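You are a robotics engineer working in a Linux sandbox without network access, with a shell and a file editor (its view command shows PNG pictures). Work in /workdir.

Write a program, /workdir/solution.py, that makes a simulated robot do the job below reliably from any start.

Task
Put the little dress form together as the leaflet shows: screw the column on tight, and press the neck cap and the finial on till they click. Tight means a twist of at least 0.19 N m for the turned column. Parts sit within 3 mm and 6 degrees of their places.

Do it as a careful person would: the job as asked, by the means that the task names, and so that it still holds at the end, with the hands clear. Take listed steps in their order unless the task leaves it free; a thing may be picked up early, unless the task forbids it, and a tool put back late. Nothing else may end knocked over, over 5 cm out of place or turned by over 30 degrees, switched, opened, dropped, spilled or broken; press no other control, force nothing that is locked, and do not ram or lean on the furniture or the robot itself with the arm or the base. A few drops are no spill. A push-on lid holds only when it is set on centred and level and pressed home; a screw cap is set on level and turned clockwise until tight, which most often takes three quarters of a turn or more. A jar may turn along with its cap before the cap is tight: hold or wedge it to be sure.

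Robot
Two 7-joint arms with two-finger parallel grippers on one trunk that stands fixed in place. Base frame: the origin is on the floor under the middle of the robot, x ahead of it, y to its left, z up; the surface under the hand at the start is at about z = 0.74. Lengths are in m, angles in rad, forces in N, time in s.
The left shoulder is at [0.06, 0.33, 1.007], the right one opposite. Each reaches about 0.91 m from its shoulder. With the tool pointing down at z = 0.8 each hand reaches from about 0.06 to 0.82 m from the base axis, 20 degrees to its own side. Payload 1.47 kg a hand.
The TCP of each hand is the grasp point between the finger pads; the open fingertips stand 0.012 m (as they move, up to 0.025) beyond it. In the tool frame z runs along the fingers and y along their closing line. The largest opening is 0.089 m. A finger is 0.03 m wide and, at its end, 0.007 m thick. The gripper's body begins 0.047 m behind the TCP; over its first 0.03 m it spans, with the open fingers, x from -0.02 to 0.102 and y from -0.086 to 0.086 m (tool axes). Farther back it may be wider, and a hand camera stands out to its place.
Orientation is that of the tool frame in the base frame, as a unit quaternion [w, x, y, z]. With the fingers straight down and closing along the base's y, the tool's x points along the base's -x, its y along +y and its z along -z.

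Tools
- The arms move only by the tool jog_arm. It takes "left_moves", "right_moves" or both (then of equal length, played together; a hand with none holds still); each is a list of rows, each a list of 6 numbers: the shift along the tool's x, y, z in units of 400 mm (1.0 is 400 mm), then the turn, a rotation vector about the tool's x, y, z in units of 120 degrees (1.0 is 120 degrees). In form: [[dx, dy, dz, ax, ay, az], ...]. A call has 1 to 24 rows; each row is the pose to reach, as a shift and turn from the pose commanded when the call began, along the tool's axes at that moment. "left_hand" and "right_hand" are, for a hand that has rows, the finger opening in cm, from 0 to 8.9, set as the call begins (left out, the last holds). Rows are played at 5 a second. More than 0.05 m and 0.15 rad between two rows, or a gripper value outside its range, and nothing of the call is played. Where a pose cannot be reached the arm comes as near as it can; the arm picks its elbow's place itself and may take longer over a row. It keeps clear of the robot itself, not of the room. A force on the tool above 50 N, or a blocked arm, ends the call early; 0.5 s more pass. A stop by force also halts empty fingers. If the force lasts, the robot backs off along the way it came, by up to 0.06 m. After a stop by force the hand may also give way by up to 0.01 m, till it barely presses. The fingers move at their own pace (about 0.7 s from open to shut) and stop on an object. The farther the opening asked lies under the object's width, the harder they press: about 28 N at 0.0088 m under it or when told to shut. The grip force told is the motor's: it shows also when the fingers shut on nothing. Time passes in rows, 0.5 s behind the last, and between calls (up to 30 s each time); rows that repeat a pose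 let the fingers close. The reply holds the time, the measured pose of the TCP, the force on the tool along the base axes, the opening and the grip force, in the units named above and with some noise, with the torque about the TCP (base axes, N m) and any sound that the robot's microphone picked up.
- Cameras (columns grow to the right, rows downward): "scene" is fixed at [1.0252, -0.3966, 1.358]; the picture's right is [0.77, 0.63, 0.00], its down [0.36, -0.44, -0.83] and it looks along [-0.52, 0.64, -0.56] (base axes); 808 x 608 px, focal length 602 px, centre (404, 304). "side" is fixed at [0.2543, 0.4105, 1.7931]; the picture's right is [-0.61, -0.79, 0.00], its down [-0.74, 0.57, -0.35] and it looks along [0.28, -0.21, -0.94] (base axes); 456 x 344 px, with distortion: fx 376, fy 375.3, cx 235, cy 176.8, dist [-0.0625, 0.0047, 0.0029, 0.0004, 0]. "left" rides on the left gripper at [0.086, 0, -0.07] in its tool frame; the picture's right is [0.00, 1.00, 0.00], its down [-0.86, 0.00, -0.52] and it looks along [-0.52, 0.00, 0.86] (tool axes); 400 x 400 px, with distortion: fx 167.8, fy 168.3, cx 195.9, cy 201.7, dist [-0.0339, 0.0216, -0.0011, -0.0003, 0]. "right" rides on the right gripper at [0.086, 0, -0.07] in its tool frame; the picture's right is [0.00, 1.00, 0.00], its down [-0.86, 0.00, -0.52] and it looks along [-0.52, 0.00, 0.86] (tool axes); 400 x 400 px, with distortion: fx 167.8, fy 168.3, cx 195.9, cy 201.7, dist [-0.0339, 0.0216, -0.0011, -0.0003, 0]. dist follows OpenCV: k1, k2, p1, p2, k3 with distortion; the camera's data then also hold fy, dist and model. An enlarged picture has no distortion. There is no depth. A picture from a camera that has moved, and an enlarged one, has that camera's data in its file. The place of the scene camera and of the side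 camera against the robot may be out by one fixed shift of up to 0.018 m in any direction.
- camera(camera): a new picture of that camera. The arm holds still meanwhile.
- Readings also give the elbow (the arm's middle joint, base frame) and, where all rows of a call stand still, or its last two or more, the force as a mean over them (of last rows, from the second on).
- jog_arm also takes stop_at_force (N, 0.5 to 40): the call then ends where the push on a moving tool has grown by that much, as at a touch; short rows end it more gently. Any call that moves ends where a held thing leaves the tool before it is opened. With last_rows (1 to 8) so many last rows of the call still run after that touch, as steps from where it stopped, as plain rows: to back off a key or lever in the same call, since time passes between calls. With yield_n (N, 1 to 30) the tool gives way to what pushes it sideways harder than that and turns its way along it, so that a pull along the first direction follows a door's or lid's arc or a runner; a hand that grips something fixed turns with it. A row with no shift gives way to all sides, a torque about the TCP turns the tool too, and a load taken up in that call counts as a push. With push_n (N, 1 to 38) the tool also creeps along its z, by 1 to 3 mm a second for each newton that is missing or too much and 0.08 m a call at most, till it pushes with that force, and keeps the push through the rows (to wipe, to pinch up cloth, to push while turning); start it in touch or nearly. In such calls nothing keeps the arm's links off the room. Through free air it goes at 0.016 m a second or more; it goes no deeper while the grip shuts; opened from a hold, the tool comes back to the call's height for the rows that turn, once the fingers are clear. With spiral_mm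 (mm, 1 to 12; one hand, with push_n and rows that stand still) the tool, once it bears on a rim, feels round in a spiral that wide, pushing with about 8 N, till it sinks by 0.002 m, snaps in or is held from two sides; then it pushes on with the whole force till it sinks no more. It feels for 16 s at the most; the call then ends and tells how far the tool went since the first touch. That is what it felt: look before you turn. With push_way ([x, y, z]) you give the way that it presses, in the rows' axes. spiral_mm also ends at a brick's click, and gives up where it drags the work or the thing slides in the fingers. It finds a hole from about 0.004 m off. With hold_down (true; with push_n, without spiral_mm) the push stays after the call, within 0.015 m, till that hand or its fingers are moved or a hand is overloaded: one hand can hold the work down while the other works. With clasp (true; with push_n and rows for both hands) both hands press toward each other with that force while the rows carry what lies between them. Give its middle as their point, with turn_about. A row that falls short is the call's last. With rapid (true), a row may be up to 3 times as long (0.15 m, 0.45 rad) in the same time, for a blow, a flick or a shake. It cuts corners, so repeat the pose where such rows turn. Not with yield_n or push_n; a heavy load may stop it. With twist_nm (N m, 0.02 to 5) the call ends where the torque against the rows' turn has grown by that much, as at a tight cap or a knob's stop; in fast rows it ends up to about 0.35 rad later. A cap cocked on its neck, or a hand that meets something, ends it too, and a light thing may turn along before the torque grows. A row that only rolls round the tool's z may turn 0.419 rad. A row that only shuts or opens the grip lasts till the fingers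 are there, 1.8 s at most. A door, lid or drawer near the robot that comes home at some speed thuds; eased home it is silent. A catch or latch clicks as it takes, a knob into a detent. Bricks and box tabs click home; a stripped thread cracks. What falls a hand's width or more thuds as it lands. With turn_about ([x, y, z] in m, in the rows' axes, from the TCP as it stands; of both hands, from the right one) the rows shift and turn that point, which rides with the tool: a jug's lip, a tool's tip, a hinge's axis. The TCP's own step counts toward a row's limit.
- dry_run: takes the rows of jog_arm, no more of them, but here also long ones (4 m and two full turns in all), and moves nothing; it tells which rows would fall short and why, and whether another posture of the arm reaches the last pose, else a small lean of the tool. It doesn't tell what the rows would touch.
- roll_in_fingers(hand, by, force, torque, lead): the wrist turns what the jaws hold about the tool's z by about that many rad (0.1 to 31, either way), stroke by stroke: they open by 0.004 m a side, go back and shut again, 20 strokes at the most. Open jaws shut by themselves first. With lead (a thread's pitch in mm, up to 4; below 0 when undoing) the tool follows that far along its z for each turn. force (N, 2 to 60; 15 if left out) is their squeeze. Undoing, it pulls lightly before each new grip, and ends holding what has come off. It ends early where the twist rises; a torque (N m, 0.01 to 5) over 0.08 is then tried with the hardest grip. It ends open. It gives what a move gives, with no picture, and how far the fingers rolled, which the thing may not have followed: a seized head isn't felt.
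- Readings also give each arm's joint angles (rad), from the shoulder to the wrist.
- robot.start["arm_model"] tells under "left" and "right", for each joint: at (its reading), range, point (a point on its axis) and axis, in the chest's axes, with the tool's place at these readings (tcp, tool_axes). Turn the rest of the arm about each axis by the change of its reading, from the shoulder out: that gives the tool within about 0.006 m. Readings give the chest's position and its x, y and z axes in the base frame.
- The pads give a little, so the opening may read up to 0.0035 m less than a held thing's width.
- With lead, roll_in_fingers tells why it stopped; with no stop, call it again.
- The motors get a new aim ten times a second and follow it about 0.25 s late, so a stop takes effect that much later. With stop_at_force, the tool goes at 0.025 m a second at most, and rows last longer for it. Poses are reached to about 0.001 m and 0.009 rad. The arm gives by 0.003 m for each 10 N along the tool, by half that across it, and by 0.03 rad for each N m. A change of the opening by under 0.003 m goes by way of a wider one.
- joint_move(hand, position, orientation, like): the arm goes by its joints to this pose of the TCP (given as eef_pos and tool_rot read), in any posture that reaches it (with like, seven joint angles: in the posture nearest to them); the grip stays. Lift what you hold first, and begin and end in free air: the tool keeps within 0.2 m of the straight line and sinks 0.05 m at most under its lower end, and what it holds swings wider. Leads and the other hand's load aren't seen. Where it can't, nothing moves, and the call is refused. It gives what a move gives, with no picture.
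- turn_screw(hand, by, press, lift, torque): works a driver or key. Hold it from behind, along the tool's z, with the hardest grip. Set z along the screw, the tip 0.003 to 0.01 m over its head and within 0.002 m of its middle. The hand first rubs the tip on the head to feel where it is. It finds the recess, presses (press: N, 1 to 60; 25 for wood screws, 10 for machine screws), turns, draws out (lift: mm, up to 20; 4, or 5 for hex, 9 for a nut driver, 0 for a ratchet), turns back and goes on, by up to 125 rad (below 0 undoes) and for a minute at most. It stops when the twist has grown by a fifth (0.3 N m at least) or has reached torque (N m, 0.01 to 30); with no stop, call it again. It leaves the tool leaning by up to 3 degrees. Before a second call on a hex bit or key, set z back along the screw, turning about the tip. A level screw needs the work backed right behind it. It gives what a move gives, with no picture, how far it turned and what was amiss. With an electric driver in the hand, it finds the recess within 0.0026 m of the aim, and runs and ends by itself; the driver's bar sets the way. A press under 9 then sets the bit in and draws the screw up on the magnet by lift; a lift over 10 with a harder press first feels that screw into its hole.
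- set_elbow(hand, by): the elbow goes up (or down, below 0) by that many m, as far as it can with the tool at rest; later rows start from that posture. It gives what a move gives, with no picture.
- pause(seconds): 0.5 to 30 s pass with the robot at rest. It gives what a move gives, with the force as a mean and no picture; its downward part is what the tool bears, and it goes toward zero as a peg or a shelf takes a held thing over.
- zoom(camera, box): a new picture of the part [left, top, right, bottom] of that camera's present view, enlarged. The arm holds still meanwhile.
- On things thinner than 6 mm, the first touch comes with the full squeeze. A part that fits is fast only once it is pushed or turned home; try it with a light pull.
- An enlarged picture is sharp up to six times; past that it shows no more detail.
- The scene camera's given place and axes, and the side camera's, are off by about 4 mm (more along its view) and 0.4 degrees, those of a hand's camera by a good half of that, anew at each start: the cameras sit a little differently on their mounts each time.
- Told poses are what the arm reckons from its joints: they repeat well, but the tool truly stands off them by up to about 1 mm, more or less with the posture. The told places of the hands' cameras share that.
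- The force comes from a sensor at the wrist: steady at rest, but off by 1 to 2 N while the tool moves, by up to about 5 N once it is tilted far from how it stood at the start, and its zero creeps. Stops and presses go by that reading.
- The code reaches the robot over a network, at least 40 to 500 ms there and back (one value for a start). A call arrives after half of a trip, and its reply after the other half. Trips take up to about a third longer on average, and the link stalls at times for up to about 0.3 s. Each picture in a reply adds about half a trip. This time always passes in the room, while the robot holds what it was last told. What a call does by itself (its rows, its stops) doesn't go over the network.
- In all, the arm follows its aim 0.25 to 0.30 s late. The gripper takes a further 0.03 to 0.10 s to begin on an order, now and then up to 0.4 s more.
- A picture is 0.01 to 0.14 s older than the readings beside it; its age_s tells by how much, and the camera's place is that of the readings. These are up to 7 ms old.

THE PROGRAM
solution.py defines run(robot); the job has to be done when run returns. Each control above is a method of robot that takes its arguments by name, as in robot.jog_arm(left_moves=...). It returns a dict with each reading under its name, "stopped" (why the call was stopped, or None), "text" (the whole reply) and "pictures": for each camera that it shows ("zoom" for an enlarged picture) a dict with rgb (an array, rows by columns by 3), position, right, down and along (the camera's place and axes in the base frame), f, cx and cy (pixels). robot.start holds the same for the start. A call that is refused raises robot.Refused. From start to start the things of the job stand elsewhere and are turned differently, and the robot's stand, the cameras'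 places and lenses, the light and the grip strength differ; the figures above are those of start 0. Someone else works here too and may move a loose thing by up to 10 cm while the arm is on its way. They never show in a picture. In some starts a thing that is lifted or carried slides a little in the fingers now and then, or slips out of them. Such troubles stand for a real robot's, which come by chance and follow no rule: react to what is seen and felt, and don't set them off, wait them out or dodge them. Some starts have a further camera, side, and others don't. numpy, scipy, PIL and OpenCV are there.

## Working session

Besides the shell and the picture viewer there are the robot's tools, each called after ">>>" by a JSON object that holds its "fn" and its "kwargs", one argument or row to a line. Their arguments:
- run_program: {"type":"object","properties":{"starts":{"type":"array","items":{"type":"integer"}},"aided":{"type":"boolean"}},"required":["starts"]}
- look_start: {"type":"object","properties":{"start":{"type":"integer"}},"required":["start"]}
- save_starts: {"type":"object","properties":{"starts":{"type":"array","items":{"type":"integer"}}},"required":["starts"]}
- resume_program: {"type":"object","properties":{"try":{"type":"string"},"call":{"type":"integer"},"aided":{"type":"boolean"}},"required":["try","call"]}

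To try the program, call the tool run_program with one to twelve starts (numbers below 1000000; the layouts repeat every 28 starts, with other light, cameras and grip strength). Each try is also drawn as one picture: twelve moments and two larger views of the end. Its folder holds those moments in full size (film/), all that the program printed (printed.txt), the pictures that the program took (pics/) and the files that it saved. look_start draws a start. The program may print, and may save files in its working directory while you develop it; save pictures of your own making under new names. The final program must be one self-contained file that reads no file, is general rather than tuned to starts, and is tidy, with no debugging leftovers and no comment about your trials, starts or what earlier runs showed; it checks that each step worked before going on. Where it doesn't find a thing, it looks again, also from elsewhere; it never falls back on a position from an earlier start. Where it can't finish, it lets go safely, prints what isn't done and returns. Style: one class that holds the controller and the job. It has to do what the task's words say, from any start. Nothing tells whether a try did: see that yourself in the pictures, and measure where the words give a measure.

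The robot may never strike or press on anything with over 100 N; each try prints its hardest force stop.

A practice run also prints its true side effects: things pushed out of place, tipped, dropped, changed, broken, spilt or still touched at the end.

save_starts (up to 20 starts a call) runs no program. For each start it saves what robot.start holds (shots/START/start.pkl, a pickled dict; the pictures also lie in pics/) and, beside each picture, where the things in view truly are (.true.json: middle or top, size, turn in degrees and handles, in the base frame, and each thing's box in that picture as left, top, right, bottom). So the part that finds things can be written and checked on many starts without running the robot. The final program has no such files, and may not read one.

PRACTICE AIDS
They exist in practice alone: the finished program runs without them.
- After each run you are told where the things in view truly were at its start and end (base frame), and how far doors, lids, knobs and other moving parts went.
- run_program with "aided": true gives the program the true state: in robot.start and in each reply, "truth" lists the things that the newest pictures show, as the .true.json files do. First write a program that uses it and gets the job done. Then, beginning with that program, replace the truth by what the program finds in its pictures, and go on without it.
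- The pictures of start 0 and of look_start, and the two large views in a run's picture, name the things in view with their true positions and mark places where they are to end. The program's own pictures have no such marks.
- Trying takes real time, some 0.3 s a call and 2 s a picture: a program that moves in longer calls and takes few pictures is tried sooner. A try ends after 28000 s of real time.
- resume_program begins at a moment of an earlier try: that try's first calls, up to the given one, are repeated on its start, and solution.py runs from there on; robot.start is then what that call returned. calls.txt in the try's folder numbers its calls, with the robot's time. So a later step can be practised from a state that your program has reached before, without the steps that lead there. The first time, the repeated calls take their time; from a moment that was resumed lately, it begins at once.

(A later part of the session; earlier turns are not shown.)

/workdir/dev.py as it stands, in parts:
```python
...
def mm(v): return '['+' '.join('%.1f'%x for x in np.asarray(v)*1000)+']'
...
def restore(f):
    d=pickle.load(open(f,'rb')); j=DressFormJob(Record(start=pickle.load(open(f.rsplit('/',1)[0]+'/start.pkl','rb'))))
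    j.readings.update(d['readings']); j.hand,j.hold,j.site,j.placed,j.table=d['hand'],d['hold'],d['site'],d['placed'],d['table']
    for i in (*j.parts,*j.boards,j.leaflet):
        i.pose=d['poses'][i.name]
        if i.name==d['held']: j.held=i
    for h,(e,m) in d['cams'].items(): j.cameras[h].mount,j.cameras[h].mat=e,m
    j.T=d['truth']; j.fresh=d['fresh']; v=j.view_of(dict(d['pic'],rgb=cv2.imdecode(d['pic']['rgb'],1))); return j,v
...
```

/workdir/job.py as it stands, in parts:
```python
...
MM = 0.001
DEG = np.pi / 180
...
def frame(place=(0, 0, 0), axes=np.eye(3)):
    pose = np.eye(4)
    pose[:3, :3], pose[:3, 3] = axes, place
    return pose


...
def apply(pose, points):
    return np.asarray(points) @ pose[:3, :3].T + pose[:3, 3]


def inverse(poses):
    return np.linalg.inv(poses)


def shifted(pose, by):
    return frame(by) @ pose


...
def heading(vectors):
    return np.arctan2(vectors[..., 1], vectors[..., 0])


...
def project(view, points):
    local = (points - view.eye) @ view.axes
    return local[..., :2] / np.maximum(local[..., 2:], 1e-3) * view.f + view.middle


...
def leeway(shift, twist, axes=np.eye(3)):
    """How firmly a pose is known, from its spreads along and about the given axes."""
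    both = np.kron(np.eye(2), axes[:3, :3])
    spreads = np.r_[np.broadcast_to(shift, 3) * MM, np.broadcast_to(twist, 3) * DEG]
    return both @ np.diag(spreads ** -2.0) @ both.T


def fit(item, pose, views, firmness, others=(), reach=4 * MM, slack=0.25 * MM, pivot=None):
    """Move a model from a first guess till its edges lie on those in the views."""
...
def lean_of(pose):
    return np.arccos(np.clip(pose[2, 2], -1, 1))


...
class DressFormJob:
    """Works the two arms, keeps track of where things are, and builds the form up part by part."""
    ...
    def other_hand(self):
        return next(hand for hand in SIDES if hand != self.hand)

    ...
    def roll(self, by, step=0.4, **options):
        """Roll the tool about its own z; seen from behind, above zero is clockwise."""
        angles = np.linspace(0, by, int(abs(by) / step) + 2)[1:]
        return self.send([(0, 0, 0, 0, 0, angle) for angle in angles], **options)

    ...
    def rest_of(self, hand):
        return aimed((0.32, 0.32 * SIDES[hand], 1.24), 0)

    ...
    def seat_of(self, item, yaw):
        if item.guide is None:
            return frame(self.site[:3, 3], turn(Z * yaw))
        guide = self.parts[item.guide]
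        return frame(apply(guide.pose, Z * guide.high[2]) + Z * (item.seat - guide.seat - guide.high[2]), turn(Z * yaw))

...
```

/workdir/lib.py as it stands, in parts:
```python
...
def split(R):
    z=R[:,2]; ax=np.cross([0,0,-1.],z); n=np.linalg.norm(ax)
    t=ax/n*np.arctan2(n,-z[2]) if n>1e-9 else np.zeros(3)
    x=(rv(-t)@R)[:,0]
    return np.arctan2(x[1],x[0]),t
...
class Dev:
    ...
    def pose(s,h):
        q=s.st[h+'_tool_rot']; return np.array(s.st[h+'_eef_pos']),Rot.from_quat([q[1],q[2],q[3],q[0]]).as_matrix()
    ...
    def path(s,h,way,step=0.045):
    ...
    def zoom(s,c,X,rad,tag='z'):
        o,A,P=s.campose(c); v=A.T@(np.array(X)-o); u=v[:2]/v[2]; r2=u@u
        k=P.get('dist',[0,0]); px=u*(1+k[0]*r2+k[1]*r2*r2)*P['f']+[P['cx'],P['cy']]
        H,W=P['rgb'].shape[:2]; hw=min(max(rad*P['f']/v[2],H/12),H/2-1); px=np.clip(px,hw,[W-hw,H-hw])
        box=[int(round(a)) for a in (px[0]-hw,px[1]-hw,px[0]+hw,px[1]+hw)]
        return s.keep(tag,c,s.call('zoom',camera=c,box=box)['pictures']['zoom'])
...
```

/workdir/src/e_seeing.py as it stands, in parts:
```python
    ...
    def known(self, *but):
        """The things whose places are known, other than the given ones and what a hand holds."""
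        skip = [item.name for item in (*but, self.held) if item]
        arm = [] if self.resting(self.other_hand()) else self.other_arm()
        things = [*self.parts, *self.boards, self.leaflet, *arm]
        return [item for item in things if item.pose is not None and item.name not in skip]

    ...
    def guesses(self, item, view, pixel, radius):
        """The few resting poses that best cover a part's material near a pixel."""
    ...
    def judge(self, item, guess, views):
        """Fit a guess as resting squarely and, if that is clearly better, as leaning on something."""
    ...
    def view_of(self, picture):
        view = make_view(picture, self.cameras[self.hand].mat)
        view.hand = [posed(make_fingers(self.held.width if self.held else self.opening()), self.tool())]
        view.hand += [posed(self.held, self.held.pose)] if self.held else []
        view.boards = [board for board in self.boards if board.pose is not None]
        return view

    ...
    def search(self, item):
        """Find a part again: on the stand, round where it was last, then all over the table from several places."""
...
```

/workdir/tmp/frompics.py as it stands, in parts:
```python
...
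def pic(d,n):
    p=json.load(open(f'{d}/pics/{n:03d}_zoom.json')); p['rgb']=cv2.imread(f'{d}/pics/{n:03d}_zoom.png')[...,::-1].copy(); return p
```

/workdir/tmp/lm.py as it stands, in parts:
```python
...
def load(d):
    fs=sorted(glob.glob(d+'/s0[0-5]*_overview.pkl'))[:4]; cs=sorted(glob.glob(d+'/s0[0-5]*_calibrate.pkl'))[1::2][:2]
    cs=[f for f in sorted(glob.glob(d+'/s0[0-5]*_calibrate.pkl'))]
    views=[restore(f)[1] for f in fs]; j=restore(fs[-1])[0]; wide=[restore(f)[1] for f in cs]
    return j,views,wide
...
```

View /workdir/runs/030_start24/film.png

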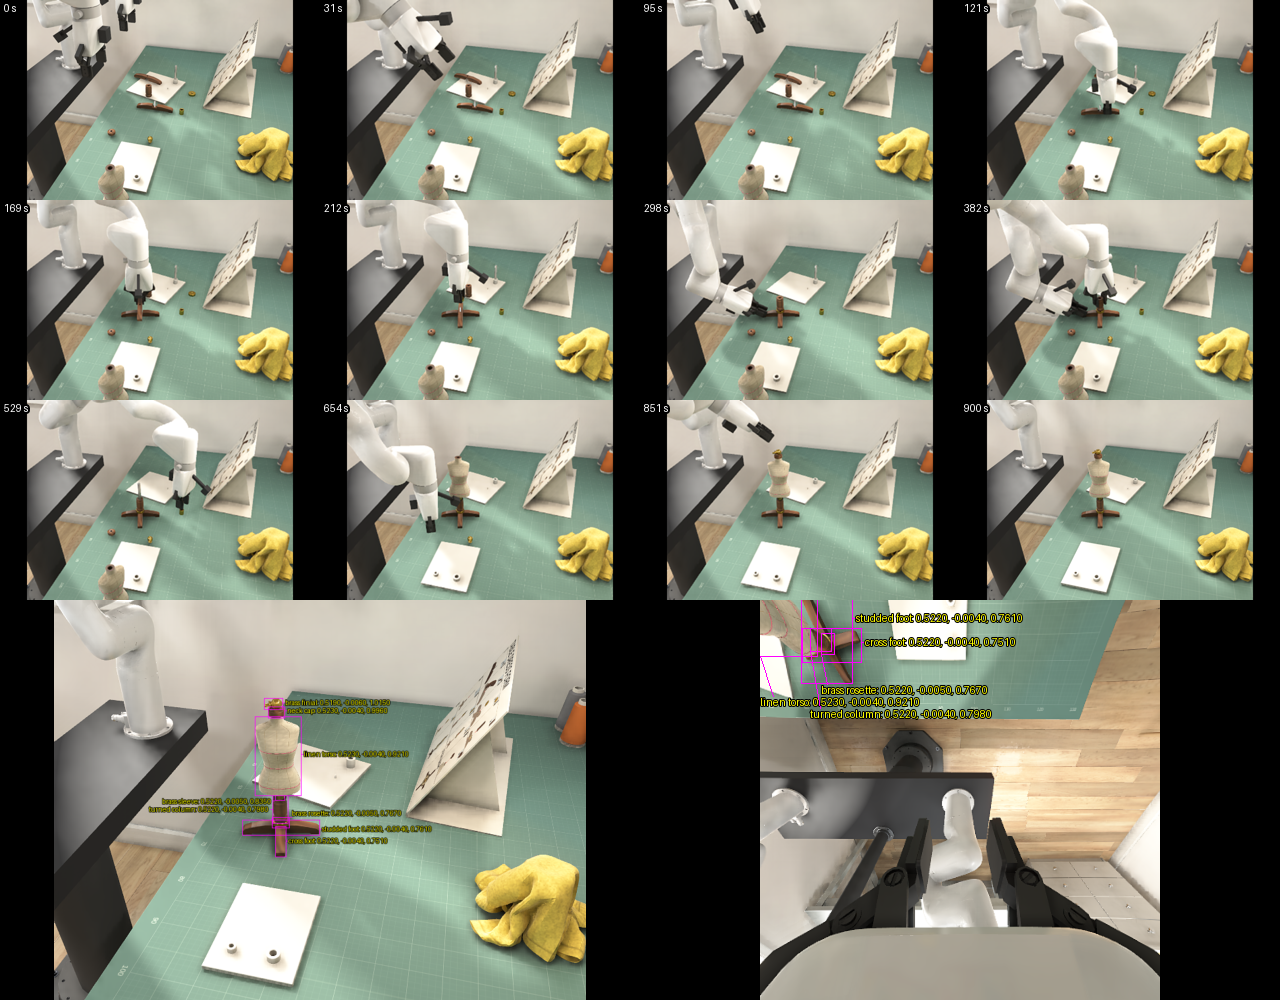

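```bash
cd /workdir && tail -125 runs/030_start24/calls.txt | cut -c1-200; ls runs/030_start24/pics | tail -40 | tr '\n' ' '; cat tmp/last.py
```

```text
376 693.7 s jog_arm
377 695.1 s jog_arm
378 697.6 s jog_arm
379 699.1 s jog_arm
380 700.5 s jog_arm
381 701.8 s jog_arm
382 703.0 s jog_arm
383 705.7 s jog_arm
384 707.3 s jog_arm
385 709.1 s pause
386 711.4 s jog_arm
387 712.8 s jog_arm
388 713.1 s zoom
389 714.5 s jog_arm
390 717.0 s jog_arm
391 718.6 s jog_arm
392 720.4 s pause
393 722.1 s jog_arm
394 723.7 s jog_arm
395 724.0 s zoom
396 726.3 s jog_arm
397 728.3 s jog_arm
398 728.6 s zoom
399 729.0 s zoom
400 729.4 s zoom
401 729.8 s zoom
402 732.7 s jog_arm
403 734.3 s joint_move
404 735.8 s jog_arm
405 736.0 s zoom
406 736.5 s zoom
407 736.9 s zoom
408 737.4 s zoom
409 739.9 s jog_arm
410 742.5 s jog_arm
411 744.9 s jog_arm
412 747.1 s jog_arm
413 747.4 s zoom
414 747.9 s zoom
415 748.3 s zoom
416 748.7 s zoom
417 751.5 s jog_arm
418 753.0 s joint_move
419 754.5 s jog_arm
420 754.8 s zoom
421 755.2 s zoom
422 755.7 s zoom
423 756.1 s zoom
424 759.7 s jog_arm
425 761.1 s jog_arm
426 763.5 s jog_arm
427 765.4 s joint_move
428 766.8 s jog_arm
429 768.9 s joint_move
430 771.8 s jog_arm
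431 774.8 s jog_arm
432 776.4 s jog_arm
433 776.7 s zoom
434 779.1 s jog_arm
435 780.5 s jog_arm
436 780.8 s zoom
437 784.1 s jog_arm
438 786.5 s jog_arm
439 786.8 s zoom
440 790.6 s jog_arm
441 792.0 s jog_arm
442 792.2 s zoom
443 794.1 s jog_arm
444 795.5 s jog_arm
445 796.9 s jog_arm
446 799.3 s jog_arm
447 800.7 s jog_arm
448 802.1 s jog_arm
449 803.6 s jog_arm
450 804.8 s jog_arm
451 806.6 s jog_arm
452 806.9 s zoom
453 810.4 s jog_arm
454 814.2 s jog_arm
455 814.5 s zoom
456 816.8 s jog_arm
457 818.4 s jog_arm
458 818.7 s zoom
459 820.9 s jog_arm
460 822.3 s jog_arm
461 823.7 s jog_arm
462 826.2 s jog_arm
463 829.5 s jog_arm
464 833.5 s jog_arm
465 834.9 s jog_arm
466 836.7 s jog_arm
467 838.0 s jog_arm
468 839.4 s jog_arm
469 841.2 s pause
470 842.9 s jog_arm
471 845.9 s joint_move
472 848.7 s jog_arm
473 850.9 s joint_move
474 853.5 s jog_arm
475 853.8 s zoom
476 856.4 s jog_arm
477 856.6 s zoom
478 859.4 s jog_arm
479 860.9 s jog_arm
480 861.1 s zoom
481 862.8 s jog_arm
482 864.2 s jog_arm
483 865.7 s jog_arm
484 867.9 s jog_arm
485 869.3 s jog_arm
486 870.7 s jog_arm
487 872.1 s jog_arm
488 873.4 s jog_arm
489 876.6 s jog_arm
490 880.6 s jog_arm
491 882.0 s jog_arm
492 884.6 s jog_arm
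493 886.2 s jog_arm
494 888.0 s jog_arm
495 889.2 s jog_arm
496 891.9 s jog_arm
497 893.2 s jog_arm
498 895.0 s pause
499 897.1 s jog_arm
500 900.0 s jog_arm
453_zoom.json 453_zoom.png 454_zoom.json 454_zoom.png 459_zoom.json 459_zoom.png 460_zoom.json 460_zoom.png 461_zoom.json 461_zoom.png 462_zoom.json 462_zoom.png 466_zoom.json 466_zoom.png 467_zoom.json 467_zoom.png 468_zoom.json 468_zoom.png 469_zoom.json 469_zoom.png 480_zoom.json 480_zoom.png 483_zoom.json 483_zoom.png 486_zoom.json 486_zoom.png 489_zoom.json 489_zoom.png 500_zoom.json 500_zoom.png 503_zoom.json 503_zoom.png 506_zoom.json 506_zoom.png 524_zoom.json 524_zoom.png 526_zoom.json 526_zoom.png 529_zoom.json 529_zoom.png import sys,glob,cv2,numpy as np
d,a,b=sys.argv[1],int(sys.argv[2]),int(sys.argv[3]); fs=[f for f in sorted(glob.glob(d+'/pics/*_zoom.png'),key=lambda f:int(f.split('/')[-1].split('_')[0])) if a<=int(f.split('/')[-1].split('_')[0])<=b]
S=int(sys.argv[4]) if len(sys.argv)>4 else 256; n=1536//S
ims=[cv2.putText(cv2.resize(cv2.imread(f),(S,S),interpolation=cv2.INTER_AREA),f.split('/')[-1].split('_')[0],(3,16),0,0.6,(0,0,255),2) for f in fs]
ims+=[np.zeros_like(ims[0])]*(-len(ims)%n)
cv2.imwrite('/workdir/tmp/last.png',np.vstack([np.hstack(ims[i:i+n]) for i in range(0,len(ims),n)]))
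```

```bash
cd /workdir && ls runs/030_start24/pics | grep zoom.png | awk -F_ '$1>380{printf "%s ",$1}'; python - <<'EOF'
import glob,cv2,numpy as np
d='runs/030_start24'
fs=sorted(glob.glob(d+'/pics/*_zoom.png'),key=lambda f:int(f.split('/')[-1].split('_')[0]))
fs=[f for f in fs if int(f.split('/')[-1].split('_')[0])>=480 or 400<int(f.split('/')[-1].split('_')[0])<442]
S=384
ims=[cv2.putText(cv2.resize(cv2.imread(f),(S,S),interpolation=cv2.INTER_AREA),f.split('/')[-1].split('_')[0],(3,16),0,0.6,(0,0,255),2) for f in fs]
n=4
ims+=[np.zeros_like(ims[0])]*(-len(ims)%n)
cv2.imwrite('/workdir/tmp/last.png',np.vstack([np.hstack(ims[i:i+n]) for i in range(0,len(ims),n)]))
EOF
sed -n 190,243p src/a_shapes.py; sed -n 164,192p src/d_planning.py
```

```text
383 386 397 400 403 415 419 433 440 444 445 446 447 451 452 453 454 459 460 461 462 466 467 468 469 480 483 486 489 500 503 506 524 526 529 

def grip(low, high, out=0):
    """Where the pads may take a part: a line along its axis, or set out from it."""
    return np.linspace((out, 0, low), (out, 0, high), 15) * MM


def part(name, pieces, rims, width, grips, rests, seat, mouth, guide, ways=None, either_end=False, joint=None):
    """Rests are the angles about its x at which it can lie. Its bottom meets the stand at the height
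    mouth and ends at seat; guide is the earlier part that it goes onto or into. Ways are the turns
    against the studded foot in which it may end, where that matters."""
    return skinned(thing(name, pieces, rims, width=width * MM, grips=grips, rests=np.array(rests) * DEG, seat=seat * MM,
                         mouth=mouth * MM, guide=guide, ways=ways and np.array(ways) * DEG, either_end=either_end,
                         joint=joint, holds={}, last_seen=None))


def make_parts():
    """The parts in the leaflet's order, each in a frame with its origin under its axis."""
    foot_grips = [grip(6, top, side * out) for out, top in ((30, 22), (46, 19), (64, 15)) for side in (-1, 1)]
    column = [lathe('wood', (12.9, 0), (13.5, 0.6), (13.5, 7.5), (11.5, 10)), lathe('wood', (11.5, 9.5), (11.5, 12)),
              lathe('wood', (11.5, 11.5), (13.2, 16), (13.2, 42), (11.5, 46)),
              lathe('wood', (11.5, 46), (12.95, 48), (12.95, 51.4), (12.4, 52))]
    torso = [lathe('linen', a, b) for a, b in zip(TORSO, TORSO[1:])] + [lathe('wood', (11.45, 149.6), (11.45, 150))]
    cap = [lathe('wood', (13.3, 9.9), (13.9, 10.5), (13.9, 18.7), (11.5, 21)),
           lathe('wood', (4, 0), (4.9, 1), (4.9, 10.5))]
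    finial = [lathe('brass', (4.9, 12), (8.7, 15.9), (8.7, 24.8), (2.9, 30.1), (1, 30.5)),
              lathe('brass', (6.9, 8), (6.9, 10), (4.8, 12.1)), lathe('brass', (2.3, 0), (2.9, 0.7), (2.9, 8.5))]
    return [
        part('studded foot', foot((3, 12.7)) + [lathe('steel', (2.9, 12.7), (2.9, 40.7), (2.1, 41.5))],
             creases((-9.4, 9.4), 23) + [rim(2.5, 41.2)],
             18, foot_grips, (0, 90), seat=0, mouth=0, guide=None, ways=(0, 180)),
        part('cross foot', foot((13, 23)), [rim(3.7, 23), rim(3.7, 13)] + creases((-9.4, 9.4), 3),
             18, foot_grips, (0, 90, 180), seat=0, mouth=28.5, guide=0, ways=(90, -90)),
        part('brass rosette', [lathe('brass', (15.4, 0), (15.9, 0.5), (15.9, 8.5), (15.4, 9))],
             [rim(15.85, 8.8), rim(15.85, 0.2)] + hole(3.55, 4.75, 9, -1) + hole(3.55, 4.75, 0, 1),
             32, [grip(0.5, 8.5)], (0, 25, 90), seat=23, mouth=41.5, guide=0, either_end=True),
        part('turned column', column, [rim(12.9, 51.8), rim(13.2, 0.2), rim(3.3, 0)] + hole(5.2, 6.5, 52, -1),
             26.5, [grip(20, 42)], (0, 90, 180), seat=32, mouth=41.5, guide=0, joint='thread'),
        part('steel pole', [lathe('steel', (4.1, 0), (4.95, 0.85), (4.95, 91.15), (4.1, 92))],
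             [rim(4.1, 92), rim(4.1, 0)],
             10, [grip(62, 90), grip(42, 70)], (90,), seat=60, mouth=84, guide=3, either_end=True),
        part('brass sleeve', [lathe('brass', (8.4, 0), (8.9, 0.5), (8.9, 21.5), (8.4, 22))],
             [rim(8.85, 21.8), rim(8.85, 0.2)] + hole(5.4, 6.5, 22, -1) + hole(5.4, 6.5, 0, 1),
             18, [grip(2, 21.5)], (0, 90), seat=84, mouth=152, guide=4, either_end=True),
        part('linen torso', torso,
             hole(5.25, 6.2, 150, -1) + [rim(*TORSO[k], sunk=1.5, kind='band') for k in (1, 5, 9)],
             23.2, [grip(141.5, 150)], (0, 89, -91), seat=106, mouth=152, guide=4, ways=(0, 180)),
        part('neck cap', cap, hole(3.2, 4.15, 21, -1),
             28, [grip(10.5, 18.7)], (0, 46, 90, 180), seat=246, mouth=256, guide=6, joint='snap'),
        part('brass finial', finial, [rim(2.9, 30.1)],
             17.8, [grip(16, 25)], (0, 77, 90), seat=259, mouth=267, guide=7, joint='snap'),
    ]


    def aim(self, kind, item, poses, rise, costs=0.0):
        """Poses at which a part may be put from so far above, with what stands round them."""
        stand = self.parts[:self.placed] if kind == 'seat' else []
        return Record(kind=kind, poses=np.array(poses), costs=np.zeros(len(poses)) + costs, rise=rise,
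                      stand=cloud_of(stand), around=cloud_of(self.known(item, *stand)))

    def seat_of(self, item, yaw):
        if item.guide is None:
            return frame(self.site[:3, 3], turn(Z * yaw))
        guide = self.parts[item.guide]
        return frame(apply(guide.pose, Z * guide.high[2]) + Z * (item.seat - guide.seat - guide.high[2]), turn(Z * yaw))

    def sits(self, item):
        """Whether the next part is on the stand, at its place or waiting there to be fastened."""
        if item.guide is None or item is not self.parts[self.placed]:
            return False
        yaw = heading(item.pose[:3, 0])
        off = (item.pose - self.seat_of(item, yaw))[:3, 3]
        askew = 0 if item.ways is None else abs(wrap(yaw - heading(self.parts[0].pose[:3, 0]) - item.ways)).min()
        return length(off[:2]) < 3 * MM and -4 * MM < off[2] < (6 if item.joint else 2.6) * MM and \
            max(askew, lean_of(item.pose)) < 4 * DEG

    def aim_at_seat(self, item):
        along = heading((self.parts[0].pose if self.placed else self.site)[:3, 0])
        yaws = np.arange(24) * 15 * DEG if item.ways is None else along + item.ways
        rise = item.mouth - item.seat + HOVER + 10 * MM
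        return self.aim('seat', item, [self.seat_of(item, yaw) for yaw in yaws], rise)

    def space(self, things, edges=True):
```

View /workdir/tmp/last.png

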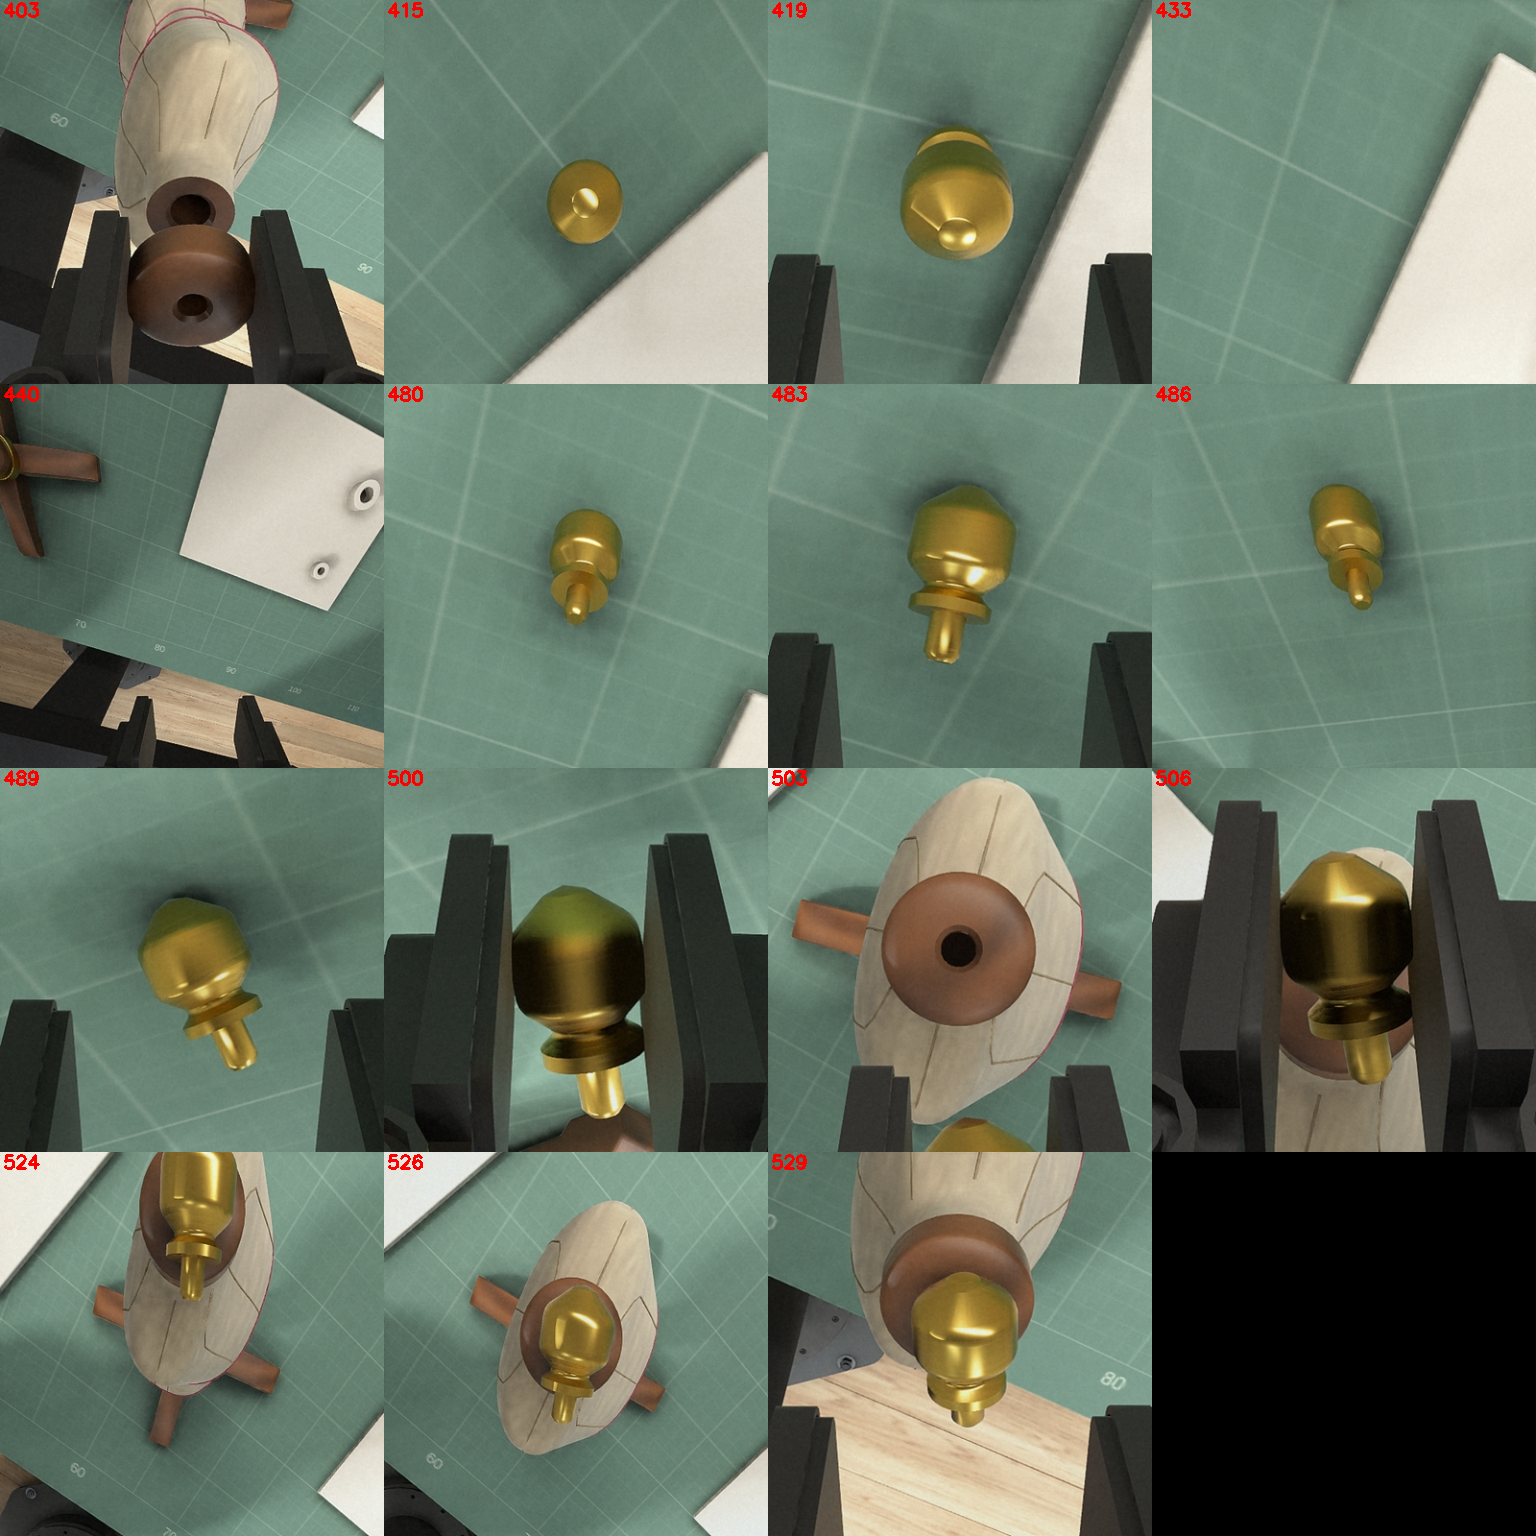

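```bash
cd /workdir && cat tmp/frompics.py; cat runs/030_start24/pics/489_zoom.json; ls runs/030_start24; sed -n 166,190p src/a_shapes.py; sed -n 1,100p src/b_vision.py
```

```text
import sys; sys.path.insert(0,'/workdir')
from dev import *
def pic(d,n):
    p=json.load(open(f'{d}/pics/{n:03d}_zoom.json')); p['rgb']=cv2.imread(f'{d}/pics/{n:03d}_zoom.png')[...,::-1].copy(); return p
{"position": [0.7675, -0.1534, 0.8589], "right": [-0.4091, -0.9119, 0.0328], "down": [-0.6434, 0.3137, 0.6984], "along": [-0.6471, 0.2646, -0.715], "f": 982.1, "cx": 187.5, "cy": 151.0, "age_s": 0.03}calls.txt
film
film.png
pics
printed.txt
solution.py

def skinned(item, pieces=None):
    """Give a thing a cloud of points on its surface."""
    spacing, cloud = max(3.5 * MM, item.radius / 22), []
    for solid in pieces or item.pieces:
        spans = [np.linspace(a, b, int((b - a) / spacing) + 2)
                 for a, b in zip(solid.points.min(0), solid.points.max(0))]
        grid = np.stack(np.meshgrid(*spans), -1).reshape(-1, 3)
        depths = grid @ solid.planes[:, :3].T + solid.planes[:, 3]
        near = abs(depths.max(1)) < 0.6 * spacing
        normals = solid.planes[depths[near].argmax(1), :3]
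        points = grid[near] - normals * depths[near].max(1, keepdims=True)
        cloud.append(points[outside(item, points + normals * MM) > 0])
    cloud = np.vstack(cloud)
    item.cloud = cloud[np.unique((cloud / spacing * 1.3).round(), axis=0, return_index=True)[1]]
    return item


# Sections of the torso: half width, height, half depth, and how far each is set ahead.
TORSO = [(38.2, 0, 27, -1.3), (38.6, 14, 27.6, -1.7), (37, 22, 26.5, -1.4), (34.1, 31, 24.2, -0.8),
         (28.1, 43, 20.5, 0.4), (26.5, 53, 19.3, 0.4), (27.2, 61, 19, 0), (29.7, 71, 20.8, 0.6),
         (32.4, 81, 23.5, 1.9), (33.9, 90, 26.3, 3.7), (35.1, 99, 25.3, 1.9), (37.5, 111, 21.8, -0.3),
         (38.7, 123, 17.1, -0.8), (37.5, 126, 15.5, -0.7), (30.1, 130, 13.9, -0.9), (12.4, 137, 11.8, -0.4),
         (11.6, 141), (11.45, 149.6)]



# ---------------------------------------------------------------- pictures

# Where each material lies in log (red / green, blue / green), reckoned from the mat's own tint.
TINTS = {
    'mat': [((0, 0), (0.03, 0))],
    'white': [((0.16, 0.13), (0.25, 0.05))],
    'linen': [((0.24, -0.04), (0.33, -0.1))],
    'wood': [((0.39, -0.03), (0.7, -0.4)), ((0.34, -0.16), (0.52, -0.24))],
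    'brass': [((0.06, -0.28), (0.25, -1.3)), ((0.17, -0.26), (0.35, -1.3)), ((0.27, -0.28), (0.55, -1.1))],
}

# Parts that may be taken for one another, by the ends of their names.
KINDS = (('torso',), ('foot',), ('column', 'cap'), ('rosette', 'sleeve', 'finial'), ('pole',))

# Sets of places from which the left hand looks over the table: x, y, z, yaw, tilt. The right hand's are their mirror.
SURVEYS = ([(0.52, 0.26, 1.08, 0, 0.17), (0.36, 0.16, 1.06, 0.25, 0.65)],
           [(0.5, 0.08, 1.09, 0, 0.3), (0.55, 0.36, 1.06, -0.5, 0.5), (0.64, 0.2, 1.04, 0, 0.35)])


def tint_of(rgb):
    level = np.log(cv2.GaussianBlur(rgb, (0, 0), 0.8) + 8)
    return level[..., (0, 2)] - level[..., 1:2]


def mat_tint(rgb):
    """The commonest greenish tint of a picture."""
    tint = tint_of(rgb.astype(np.float32)).reshape(-1, 2)
    tint = tint[tint[:, 0] < min(-0.05, np.percentile(tint[:, 0], 10) + 0.08)]
    return np.median(tint, axis=0)


def stitch(tiles):
    """One picture from enlargements that were taken from the same place."""
    f = tiles[0]['f']
    corners = [(np.array([[0, 0], t['rgb'].shape[1::-1]]) - (t['cx'], t['cy'])) * f / t['f'] for t in tiles]
    low, high = np.min(corners, axis=(0, 1)) + 2, np.max(corners, axis=(0, 1)) - 2
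    size = tuple((high - low).astype(int))
    rgb = np.zeros((size[1], size[0], 3), np.uint8)
    for tile, (corner, _) in zip(tiles, corners):
        cv2.warpAffine(tile['rgb'], np.c_[np.eye(2) * f / tile['f'], corner - low], size, rgb,
                       borderMode=cv2.BORDER_TRANSPARENT)
    return dict(tiles[0], rgb=rgb, cx=-low[0], cy=-low[1])


def make_view(picture, mat):
    rgb = picture['rgb'].astype(np.float32)
    tint = tint_of(rgb) - mat
    gaps = {}
    for stuff, stretches in TINTS.items():
        gaps[stuff] = np.inf
        for start, end in np.float32(stretches):
            share = np.clip((tint - start) @ (end - start) / length(end - start) ** 2, 0, 1)
            gaps[stuff] = np.minimum(gaps[stuff], ((tint - start - share[..., None] * (end - start)) ** 2).sum(-1))
    nearest = np.min(list(gaps.values()), axis=0)
    odds = {stuff: np.exp((nearest - gap) / 0.003) for stuff, gap in gaps.items()}
    total = sum(odds.values())
    like = {stuff: odd / total for stuff, odd in odds.items()}
    smooth = cv2.GaussianBlur(rgb, (0, 0), 0.8)
    grey = smooth.mean(-1)
    light = np.percentile(grey[::4, ::4], 85)
    glare = np.clip((smooth.min(-1) - 195) / 35, 0, 1)
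    like['black'] = like['white'] * np.clip(4 - 7 * grey / light, 0, 1)
    like['white'] = np.maximum(like['white'] - like['black'], glare * (1 - like['mat']))
    for stuff, least in (('linen', 0.55), ('brass', 0)):
        like[stuff] = np.maximum(like[stuff], glare * np.clip(3 * cv2.blur(like[stuff], (21, 21)), least, 0.8))
    red, green, blue = cv2.split(smooth)
    tones = np.dstack([grey, 2 * (red - green), red + green - 2 * blue])
    return Record(rgb=picture['rgb'], eye=np.array(picture['position']), f=picture['f'],
                  axes=np.c_[picture['right'], picture['down'], picture['along']],
                  middle=np.array([picture['cx'], picture['cy']]), size=np.array(grey.shape[::-1]),
                  like=like, tones=tones / light, hand=[], boards=[])


def likeness(view, stuff):
    """Where a view shows a material. Steel has no tint: it is grey and narrow on the mat, or dark on a board."""
    if stuff != 'steel':
        return view.like[stuff]
    wide, thin = (np.ones((int(size * MM * view.f / (view.eye[2] - TABLE)) | 1,) * 2) for size in (25, 4.5))
    board, grey = covered(view, view.boards), view.like['white'] + view.like['black']
    narrow = cv2.morphologyEx(grey * (1 - cv2.dilate(board, thin, iterations=2)), cv2.MORPH_TOPHAT, wide)
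    dark = grey * ramp(cv2.morphologyEx(view.tones[..., 0], cv2.MORPH_BLACKHAT, wide), 0.08, 0.2)
    rods = cv2.morphologyEx(narrow + dark * cv2.erode(board, thin, iterations=4), cv2.MORPH_CLOSE, thin)
    return cv2.morphologyEx(rods, cv2.MORPH_OPEN, thin)


def project(view, points):
    local = (points - view.eye) @ view.axes
    return local[..., :2] / np.maximum(local[..., 2:], 1e-3) * view.f + view.middle


def in_picture(view, pixels, margin=2):
    return ((pixels > margin) & (pixels < view.size - 1 - margin)).all(-1)


def share_in(view, item):
    return in_picture(view, project(view, apply(item.pose, item.points))).mean()
```

```bash
cd /workdir && cp solution.py tmp/final_v8.py && printf "import sys; sys.path.insert(0,'/workdir')\nfrom dev import run\n" > solution.py
```

```text
(no output)
```

>>> {"fn": "run_program", "kwargs": {
  "starts": [24],
  "aided": true
}}

```text
start 24: the program ran to its end; ended at 807 s after 440 calls; force stops 0; side effects: none; picture: runs/031_start24/film.png
truly, at the start (base frame, m): studded foot middle [0.566, 0.05, 0.761], turned 0.0 degrees; cross foot middle [0.479, 0.256, 0.758], turned 160.0 degrees; brass rosette middle [0.7, 0.193, 0.744], turned -73.0 degrees; steel pole middle [0.612, 0.258, 0.794], turned -107.0 degrees; brass sleeve middle [0.677, 0.046, 0.751], turned 157.0 degrees; linen torso middle [0.565, -0.395, 0.815], turned -118.0 degrees; turned column middle [0.519, 0.129, 0.774], turned -47.0 degrees; neck cap middle [0.453, -0.137, 0.75], turned -149.0 degrees; brass finial middle [0.598, -0.143, 0.755], turned 91.0 degrees; stand parts board middle [0.534, 0.213, 0.755], turned -107.0 degrees; torso board middle [0.57, -0.255, 0.75], turned -90.0 degrees
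truly, at the end (base frame, m): studded foot middle [0.521, -0.003, 0.761], turned 15.0 degrees; cross foot middle [0.521, -0.003, 0.751], turned 106.0 degrees; brass rosette middle [0.52, -0.003, 0.767], turned -62.0 degrees; steel pole middle [0.522, -0.004, 0.846], turned -127.0 degrees; brass sleeve middle [0.521, -0.004, 0.835], turned 167.0 degrees; linen torso middle [0.522, -0.004, 0.921], turned -165.0 degrees; turned column middle [0.521, -0.003, 0.798], turned -64.0 degrees; neck cap middle [0.522, -0.004, 0.996], turned -139.0 degrees; brass finial middle [0.522, -0.004, 1.014], turned 100.0 degrees
placed 9 setbacks ['the studded foot slipped out of the fingers', 'the brass sleeve is not where it was seen']
```

```bash
cd /workdir && cat > solution.py <<'EOF'
def run(robot):
    r = robot.zoom(camera='right', box=[0,0,400,400])
    for t in r['truth']:
        if 'finial' in t['name'] or 'cap' in t['name']: print(t)
    r = robot.zoom(camera='left', box=[0,0,400,400])
    for t in r['truth']:
        if 'finial' in t['name'] or 'cap' in t['name']: print(t)
EOF
```

```text
(no output)
```

>>> {"fn": "resume_program", "kwargs": {
  "try": "030_start24",
  "call": 442,
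  "aided": true
}}

```text
start 24: the program ran to its end; ended at 793 s after 2 calls; force stops 0; side effects: none; picture: runs/032_start24/film.png
truly, at the start (base frame, m): studded foot middle [0.566, 0.05, 0.761], turned 0.0 degrees; cross foot middle [0.479, 0.256, 0.758], turned 160.0 degrees; brass rosette middle [0.7, 0.193, 0.744], turned -73.0 degrees; steel pole middle [0.612, 0.258, 0.794], turned -107.0 degrees; brass sleeve middle [0.677, 0.046, 0.751], turned 157.0 degrees; linen torso middle [0.565, -0.395, 0.815], turned -118.0 degrees; turned column middle [0.519, 0.129, 0.774], turned -47.0 degrees; neck cap middle [0.453, -0.137, 0.75], turned -149.0 degrees; brass finial middle [0.598, -0.143, 0.755], turned 91.0 degrees; stand parts board middle [0.534, 0.213, 0.755], turned -107.0 degrees; torso board middle [0.57, -0.255, 0.75], turned -90.0 degrees
truly, at the end (base frame, m): studded foot middle [0.522, -0.004, 0.761], turned 14.0 degrees; cross foot middle [0.522, -0.004, 0.751], turned 105.0 degrees; brass rosette middle [0.521, -0.005, 0.767], turned -62.0 degrees; steel pole middle [0.522, -0.005, 0.846], turned -127.0 degrees; brass sleeve middle [0.522, -0.005, 0.835], turned 148.0 degrees; linen torso middle [0.522, -0.005, 0.921], turned 14.0 degrees; turned column middle [0.522, -0.004, 0.798], turned -77.0 degrees; neck cap middle [0.522, -0.004, 0.996], turned -145.0 degrees; brass finial middle [0.654, -0.109, 0.753], turned 141.0 degrees; torso board middle [0.57, -0.255, 0.75], turned -90.0 degrees; yellow t-shirt middle [0.983, -0.125, 0.774], its own corners (two of the hem, then the upper outer ends) [[0.887, -0.157, 0.743], [0.979, -0.161, 0.741], [1.052, -0.197, 0.744], [0.949, -0.03, 0.741]],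 the middle of its top edge [1.078, -0.085, 0.751], 23% lying open; stand parts board middle [0.533, 0.213, 0.755], turned -107.0 degrees
{'name': 'neck cap', 'centre': [0.522, -0.004, 0.996], 'size': [0.028, 0.028, 0.021], 'yaw': -145.0, 'tilt': 0, 'foot_top_z': [0.986, 1.007]}
{'name': 'brass finial', 'centre': [0.654, -0.109, 0.753], 'size': [0.018, 0.018, 0.03], 'yaw': 141.0, 'tilt': 133, 'foot_top_z': [0.733, 0.772]}
{'name': 'neck cap', 'centre': [0.522, -0.004, 0.996], 'size': [0.028, 0.028, 0.021], 'yaw': -145.0, 'tilt': 0, 'foot_top_z': [0.986, 1.007]}
{'name': 'brass finial', 'centre': [0.654, -0.109, 0.753], 'size': [0.018, 0.018, 0.03], 'yaw': 141.0, 'tilt': 133, 'foot_top_z': [0.733, 0.772]}
```

```bash
cd /workdir && cp tmp/final_v8.py solution.py && export OMP_NUM_THREADS=1 OPENBLAS_NUM_THREADS=1 && ls runs/031_start24/*.pkl | tail -12 && cat > tmp/f24.py <<'EOF'
import sys,glob; sys.path.insert(0,'/workdir'); sys.path.insert(0,'/workdir/tmp')
from frompics import *
snaps=sorted(glob.glob('runs/031_start24/s[0-9]*.pkl'))
j,v=restore(snaps[-1]); st=pickle.load(open('runs/031_start24/start.pkl','rb'))
j0=DressFormJob(Record(start=st))
j.held=None; j.placed=8; fin=j.parts[8]
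def view(n,hand,width=0.04):
    p=pic('runs/030_start24',n); P=frame(p['position'],np.c_[p['right'],p['down'],p['along']])
    P[:3,:3]=Rotation.from_matrix(P[:3,:3]).as_matrix()
    tool=P@inverse(j0.cameras[hand].mount); j.hand=hand
    j.readings[hand+'_eef_pos']=tool[:3,3]; j.readings[hand+'_tool_rot']=np.roll(Rotation.from_matrix(tool[:3,:3]).as_quat(),1); j.readings[hand+'_grip_width']=width
    o=j.other_hand(); j.readings[o+'_eef_pos']=j.rest_of(o)[:3,3]
    r,d,a,pos=(tool@j.cameras[hand].mount)[:3].T
    return j.view_of(dict(p,position=pos,right=r,down=d,along=a))
def show(r): return 'lean%.0f yaw%.0f sc%.2f me%.2f seen%.2f'%(np.degrees(lean_of(r.pose)),np.degrees(heading(r.pose[:3,2])),r.score,r.merit,r.seen)+(' ov%.2f w%.2f'%(r.guess.overlap,r.worth) if hasattr(r,'worth') else '')+' c'+mm(apply(r.pose,fin.centre))
if __name__=='__main__':
  for rests in ((0,77,90),(0,77,90,133,180)):
    fin.rests=np.array(rests)*DEG; print(rests)
    for n in (480,483,486,489):
      for hand in ('right',):
        v=view(n,hand); c=np.array([0.654,-0.109,0.753]); fin.pose=None
        gs=j.guesses(fin,v,project(v,c),12*MM)
        rs=sorted((j.judge(fin,g,[v]) for g in gs),key=lambda r:-r.worth)
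        for r in rs[:3]: print(n,hand,show(r))
  for n in (524,526,529):
    v=view(n,'right'); fin.pose=None
    for up in (0,3):
        p=shifted(j.seat_of(fin,0),Z*up*MM)
        print(n,up,show(fit(fin,p,[v],leeway((1.5,1.5,2),(1,1,5)),j.known())),'|',show(j.judge(fin,Record(pose=p,overlap=1),[v])))
    print('  cap',show(fit(j.parts[7],j.parts[7].pose,[v],leeway((1.5,1.5,0.6),(0.1,0.1,2)),j.known(),3*MM)))
EOF
python tmp/f24.py
```

```text
runs/031_start24/s380_check_seated.pkl
runs/031_start24/s383_approach.pkl
runs/031_start24/s386_approach.pkl
runs/031_start24/s394_check_hold.pkl
runs/031_start24/s397_find_stand.pkl
runs/031_start24/s400_line_up.pkl
runs/031_start24/s412_approach.pkl
runs/031_start24/s415_approach.pkl
runs/031_start24/s424_check_hold.pkl
runs/031_start24/s427_find_stand.pkl
runs/031_start24/s430_line_up.pkl
runs/031_start24/start.pkl
(0, 77, 90)
480 right lean0 yaw79 sc0.56 me0.69 seen1.00 ov0.82 w0.62 c[657.4 -107.8 755.0]
480 right lean77 yaw9 sc0.54 me0.60 seen1.00 ov0.87 w0.50 c[653.1 -108.7 748.1]
480 right lean77 yaw-170 sc0.46 me0.51 seen1.00 ov0.78 w0.40 c[658.2 -107.8 748.3]
483 right lean90 yaw15 sc0.65 me0.76 seen1.00 ov0.86 w0.62 c[653.3 -109.1 748.7]
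483 right lean0 yaw157 sc0.47 me0.56 seen1.00 ov0.79 w0.50 c[661.6 -106.1 755.4]
483 right lean90 yaw-168 sc0.34 me0.35 seen1.00 ov0.76 w0.27 c[657.3 -108.0 748.8]
486 right lean77 yaw-10 sc0.60 me0.70 seen1.00 ov0.90 w0.58 c[653.1 -107.2 748.2]
486 right lean0 yaw-125 sc0.48 me0.57 seen1.00 ov0.80 w0.51 c[658.2 -110.1 755.1]
486 right lean77 yaw-173 sc0.43 me0.48 seen1.00 ov0.75 w0.36 c[658.0 -107.3 748.1]
489 right lean101 yaw-3 sc0.59 me0.70 seen1.00 ov0.83 w0.56 c[652.8 -107.3 750.4]
489 right lean0 yaw-86 sc0.40 me0.47 seen1.00 ov0.76 w0.41 c[664.3 -110.6 755.0]
489 right lean90 yaw174 sc0.38 me0.38 seen1.00 ov0.79 w0.30 c[657.3 -107.8 748.9]
(0, 77, 90, 133, 180)
480 right lean133 yaw8 sc0.91 me0.91 seen1.00 ov0.93 w0.77 c[654.5 -108.5 752.6]
480 right lean0 yaw79 sc0.56 me0.69 seen1.00 ov0.82 w0.62 c[657.4 -107.8 755.0]
480 right lean77 yaw9 sc0.54 me0.60 seen1.00 ov0.87 w0.50 c[653.1 -108.7 748.1]
483 right lean133 yaw8 sc0.89 me0.95 seen1.00 ov0.90 w0.79 c[654.6 -108.3 752.5]
483 right lean89 yaw15 sc0.63 me0.74 seen1.00 ov0.83 w0.59 c[653.3 -109.1 748.7]
483 right lean0 yaw157 sc0.47 me0.56 seen1.00 ov0.79 w0.50 c[661.6 -106.1 755.4]
486 right lean133 yaw9 sc0.91 me0.91 seen1.00 ov0.94 w0.77 c[654.0 -108.5 752.5]
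486 right lean77 yaw-10 sc0.60 me0.70 seen1.00 ov0.90 w0.58 c[653.1 -107.2 748.2]
486 right lean0 yaw-125 sc0.48 me0.57 seen1.00 ov0.80 w0.51 c[658.2 -110.1 755.1]
489 right lean133 yaw8 sc0.91 me0.98 seen1.00 ov0.93 w0.83 c[654.6 -108.4 752.6]
489 right lean133 yaw171 sc0.66 me0.66 seen1.00 ov0.81 w0.52 c[662.9 -109.0 753.0]
489 right lean77 yaw-11 sc0.47 me0.56 seen1.00 ov0.83 w0.45 c[653.7 -107.0 748.2]
524 0 lean0 yaw-60 sc0.48 me0.59 seen1.00 c[521.8 -5.8 1014.5] | lean0 yaw-61 sc0.49 me0.60 seen1.00 ov1.00 w0.60 c[521.7 -5.9 1014.5]
524 3 lean0 yaw-87 sc0.46 me0.57 seen1.00 c[521.3 -6.1 1016.6] | lean0 yaw-106 sc0.47 me0.58 seen1.00 ov1.00 w0.58 c[521.4 -6.2 1017.5]
  cap lean0 yaw-34 sc0.61 me0.81 seen1.00 c[523.0 -3.7 1001.5]
526 0 lean0 yaw18 sc0.69 me0.85 seen1.00 c[524.6 -3.9 1015.1] | lean9 yaw-165 sc0.65 me0.80 seen1.00 ov1.00 w0.70 c[525.7 -3.7 1014.9]
526 3 lean0 yaw17 sc0.69 me0.85 seen1.00 c[524.5 -4.0 1017.1] | lean1 yaw61 sc0.69 me0.85 seen1.00 ov1.00 w0.85 c[524.5 -4.2 1016.4]
  cap lean0 yaw-3 sc0.64 me0.81 seen1.00 c[522.9 -3.6 1001.5]
529 0 lean0 yaw20 sc0.40 me0.48 seen0.97 c[523.6 -4.6 1012.5] | lean14 yaw165 sc0.43 me0.52 seen0.92 ov1.00 w0.46 c[525.1 -3.9 1016.9]
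529 3 lean0 yaw-48 sc0.39 me0.46 seen0.97 c[524.4 -4.2 1014.3] | lean0 yaw-46 sc0.27 me0.33 seen0.96 ov1.00 w0.33 c[521.4 -3.8 1017.5]
  cap lean0 yaw18 sc0.46 me0.58 seen1.00 c[523.5 -3.6 1001.3]
```

```bash
cd /workdir && for k in rosette sleeve finial; do echo $k; done >/dev/null; python - <<'EOF'
import glob,re,collections
H=collections.defaultdict(list);C=collections.defaultdict(list);S=collections.defaultdict(list)
for f in sorted(glob.glob('/workdir/runs/0[23]*_start*/log.txt')):
    cur=None
    for l in open(f):
        m=re.search(r'plan (\w+) (left|right)',l)
        if m: cur=m.group(1)
        m=re.search(r' hold .*sc(\d\.\d+)',l)
        if m: H[cur].append(float(m.group(1)))
        m=re.search(r' confirm .*sc(\d\.\d+)',l)
        if m: C[cur].append(float(m.group(1)))
import numpy as np
for name,D in(('hold',H),('confirm',C)):
    print(name)
    for k,v in D.items(): print(' ',k,len(v),np.sort(v)[:10],np.median(v))
EOF
```

```text
hold
  stufoo 72 [0.23 0.24 0.65 0.72 0.74 0.75 0.75 0.75 0.76 0.76] 0.81
  crofoo 66 [0.74 0.77 0.78 0.78 0.79 0.79 0.81 0.82 0.82 0.83] 0.865
  braros 61 [0.72 0.74 0.75 0.75 0.76 0.78 0.79 0.8  0.8  0.8 ] 0.86
  turcol 58 [0.06 0.51 0.51 0.53 0.53 0.54 0.54 0.54 0.54 0.56] 0.595
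  stepol 59 [0.63 0.65 0.67 0.68 0.7  0.71 0.71 0.71 0.73 0.73] 0.75
  brasle 45 [0.83 0.84 0.84 0.85 0.86 0.86 0.87 0.87 0.87 0.87] 0.89
  lintor 52 [0.41 0.43 0.44 0.44 0.46 0.46 0.46 0.47 0.47 0.47] 0.505
  neccap 43 [0.36 0.51 0.55 0.56 0.61 0.61 0.61 0.62 0.64 0.64] 0.69
  brafin 42 [0.67 0.71 0.72 0.73 0.73 0.74 0.75 0.75 0.76 0.76] 0.81
confirm
  stufoo 37 [0.31 0.72 0.75 0.75 0.75 0.75 0.77 0.77 0.78 0.79] 0.84
  crofoo 35 [0.76 0.78 0.78 0.79 0.79 0.81 0.81 0.82 0.82 0.83] 0.9
  braros 35 [0.77 0.78 0.79 0.79 0.81 0.81 0.81 0.81 0.82 0.82] 0.84
  turcol 32 [0.33 0.44 0.46 0.51 0.53 0.55 0.56 0.56 0.57 0.58] 0.605
  stepol 35 [0.35 0.42 0.43 0.63 0.71 0.71 0.71 0.72 0.73 0.74] 0.76
  brasle 23 [0.8  0.84 0.84 0.85 0.85 0.85 0.85 0.86 0.86 0.87] 0.87
  lintor 26 [0.48 0.48 0.49 0.49 0.5  0.51 0.52 0.52 0.53 0.54] 0.555
  neccap 29 [0.57 0.63 0.65 0.66 0.66 0.67 0.69 0.7  0.71 0.72] 0.76
  brafin 23 [0.7  0.74 0.74 0.74 0.77 0.79 0.82 0.83 0.84 0.85] 0.86
```

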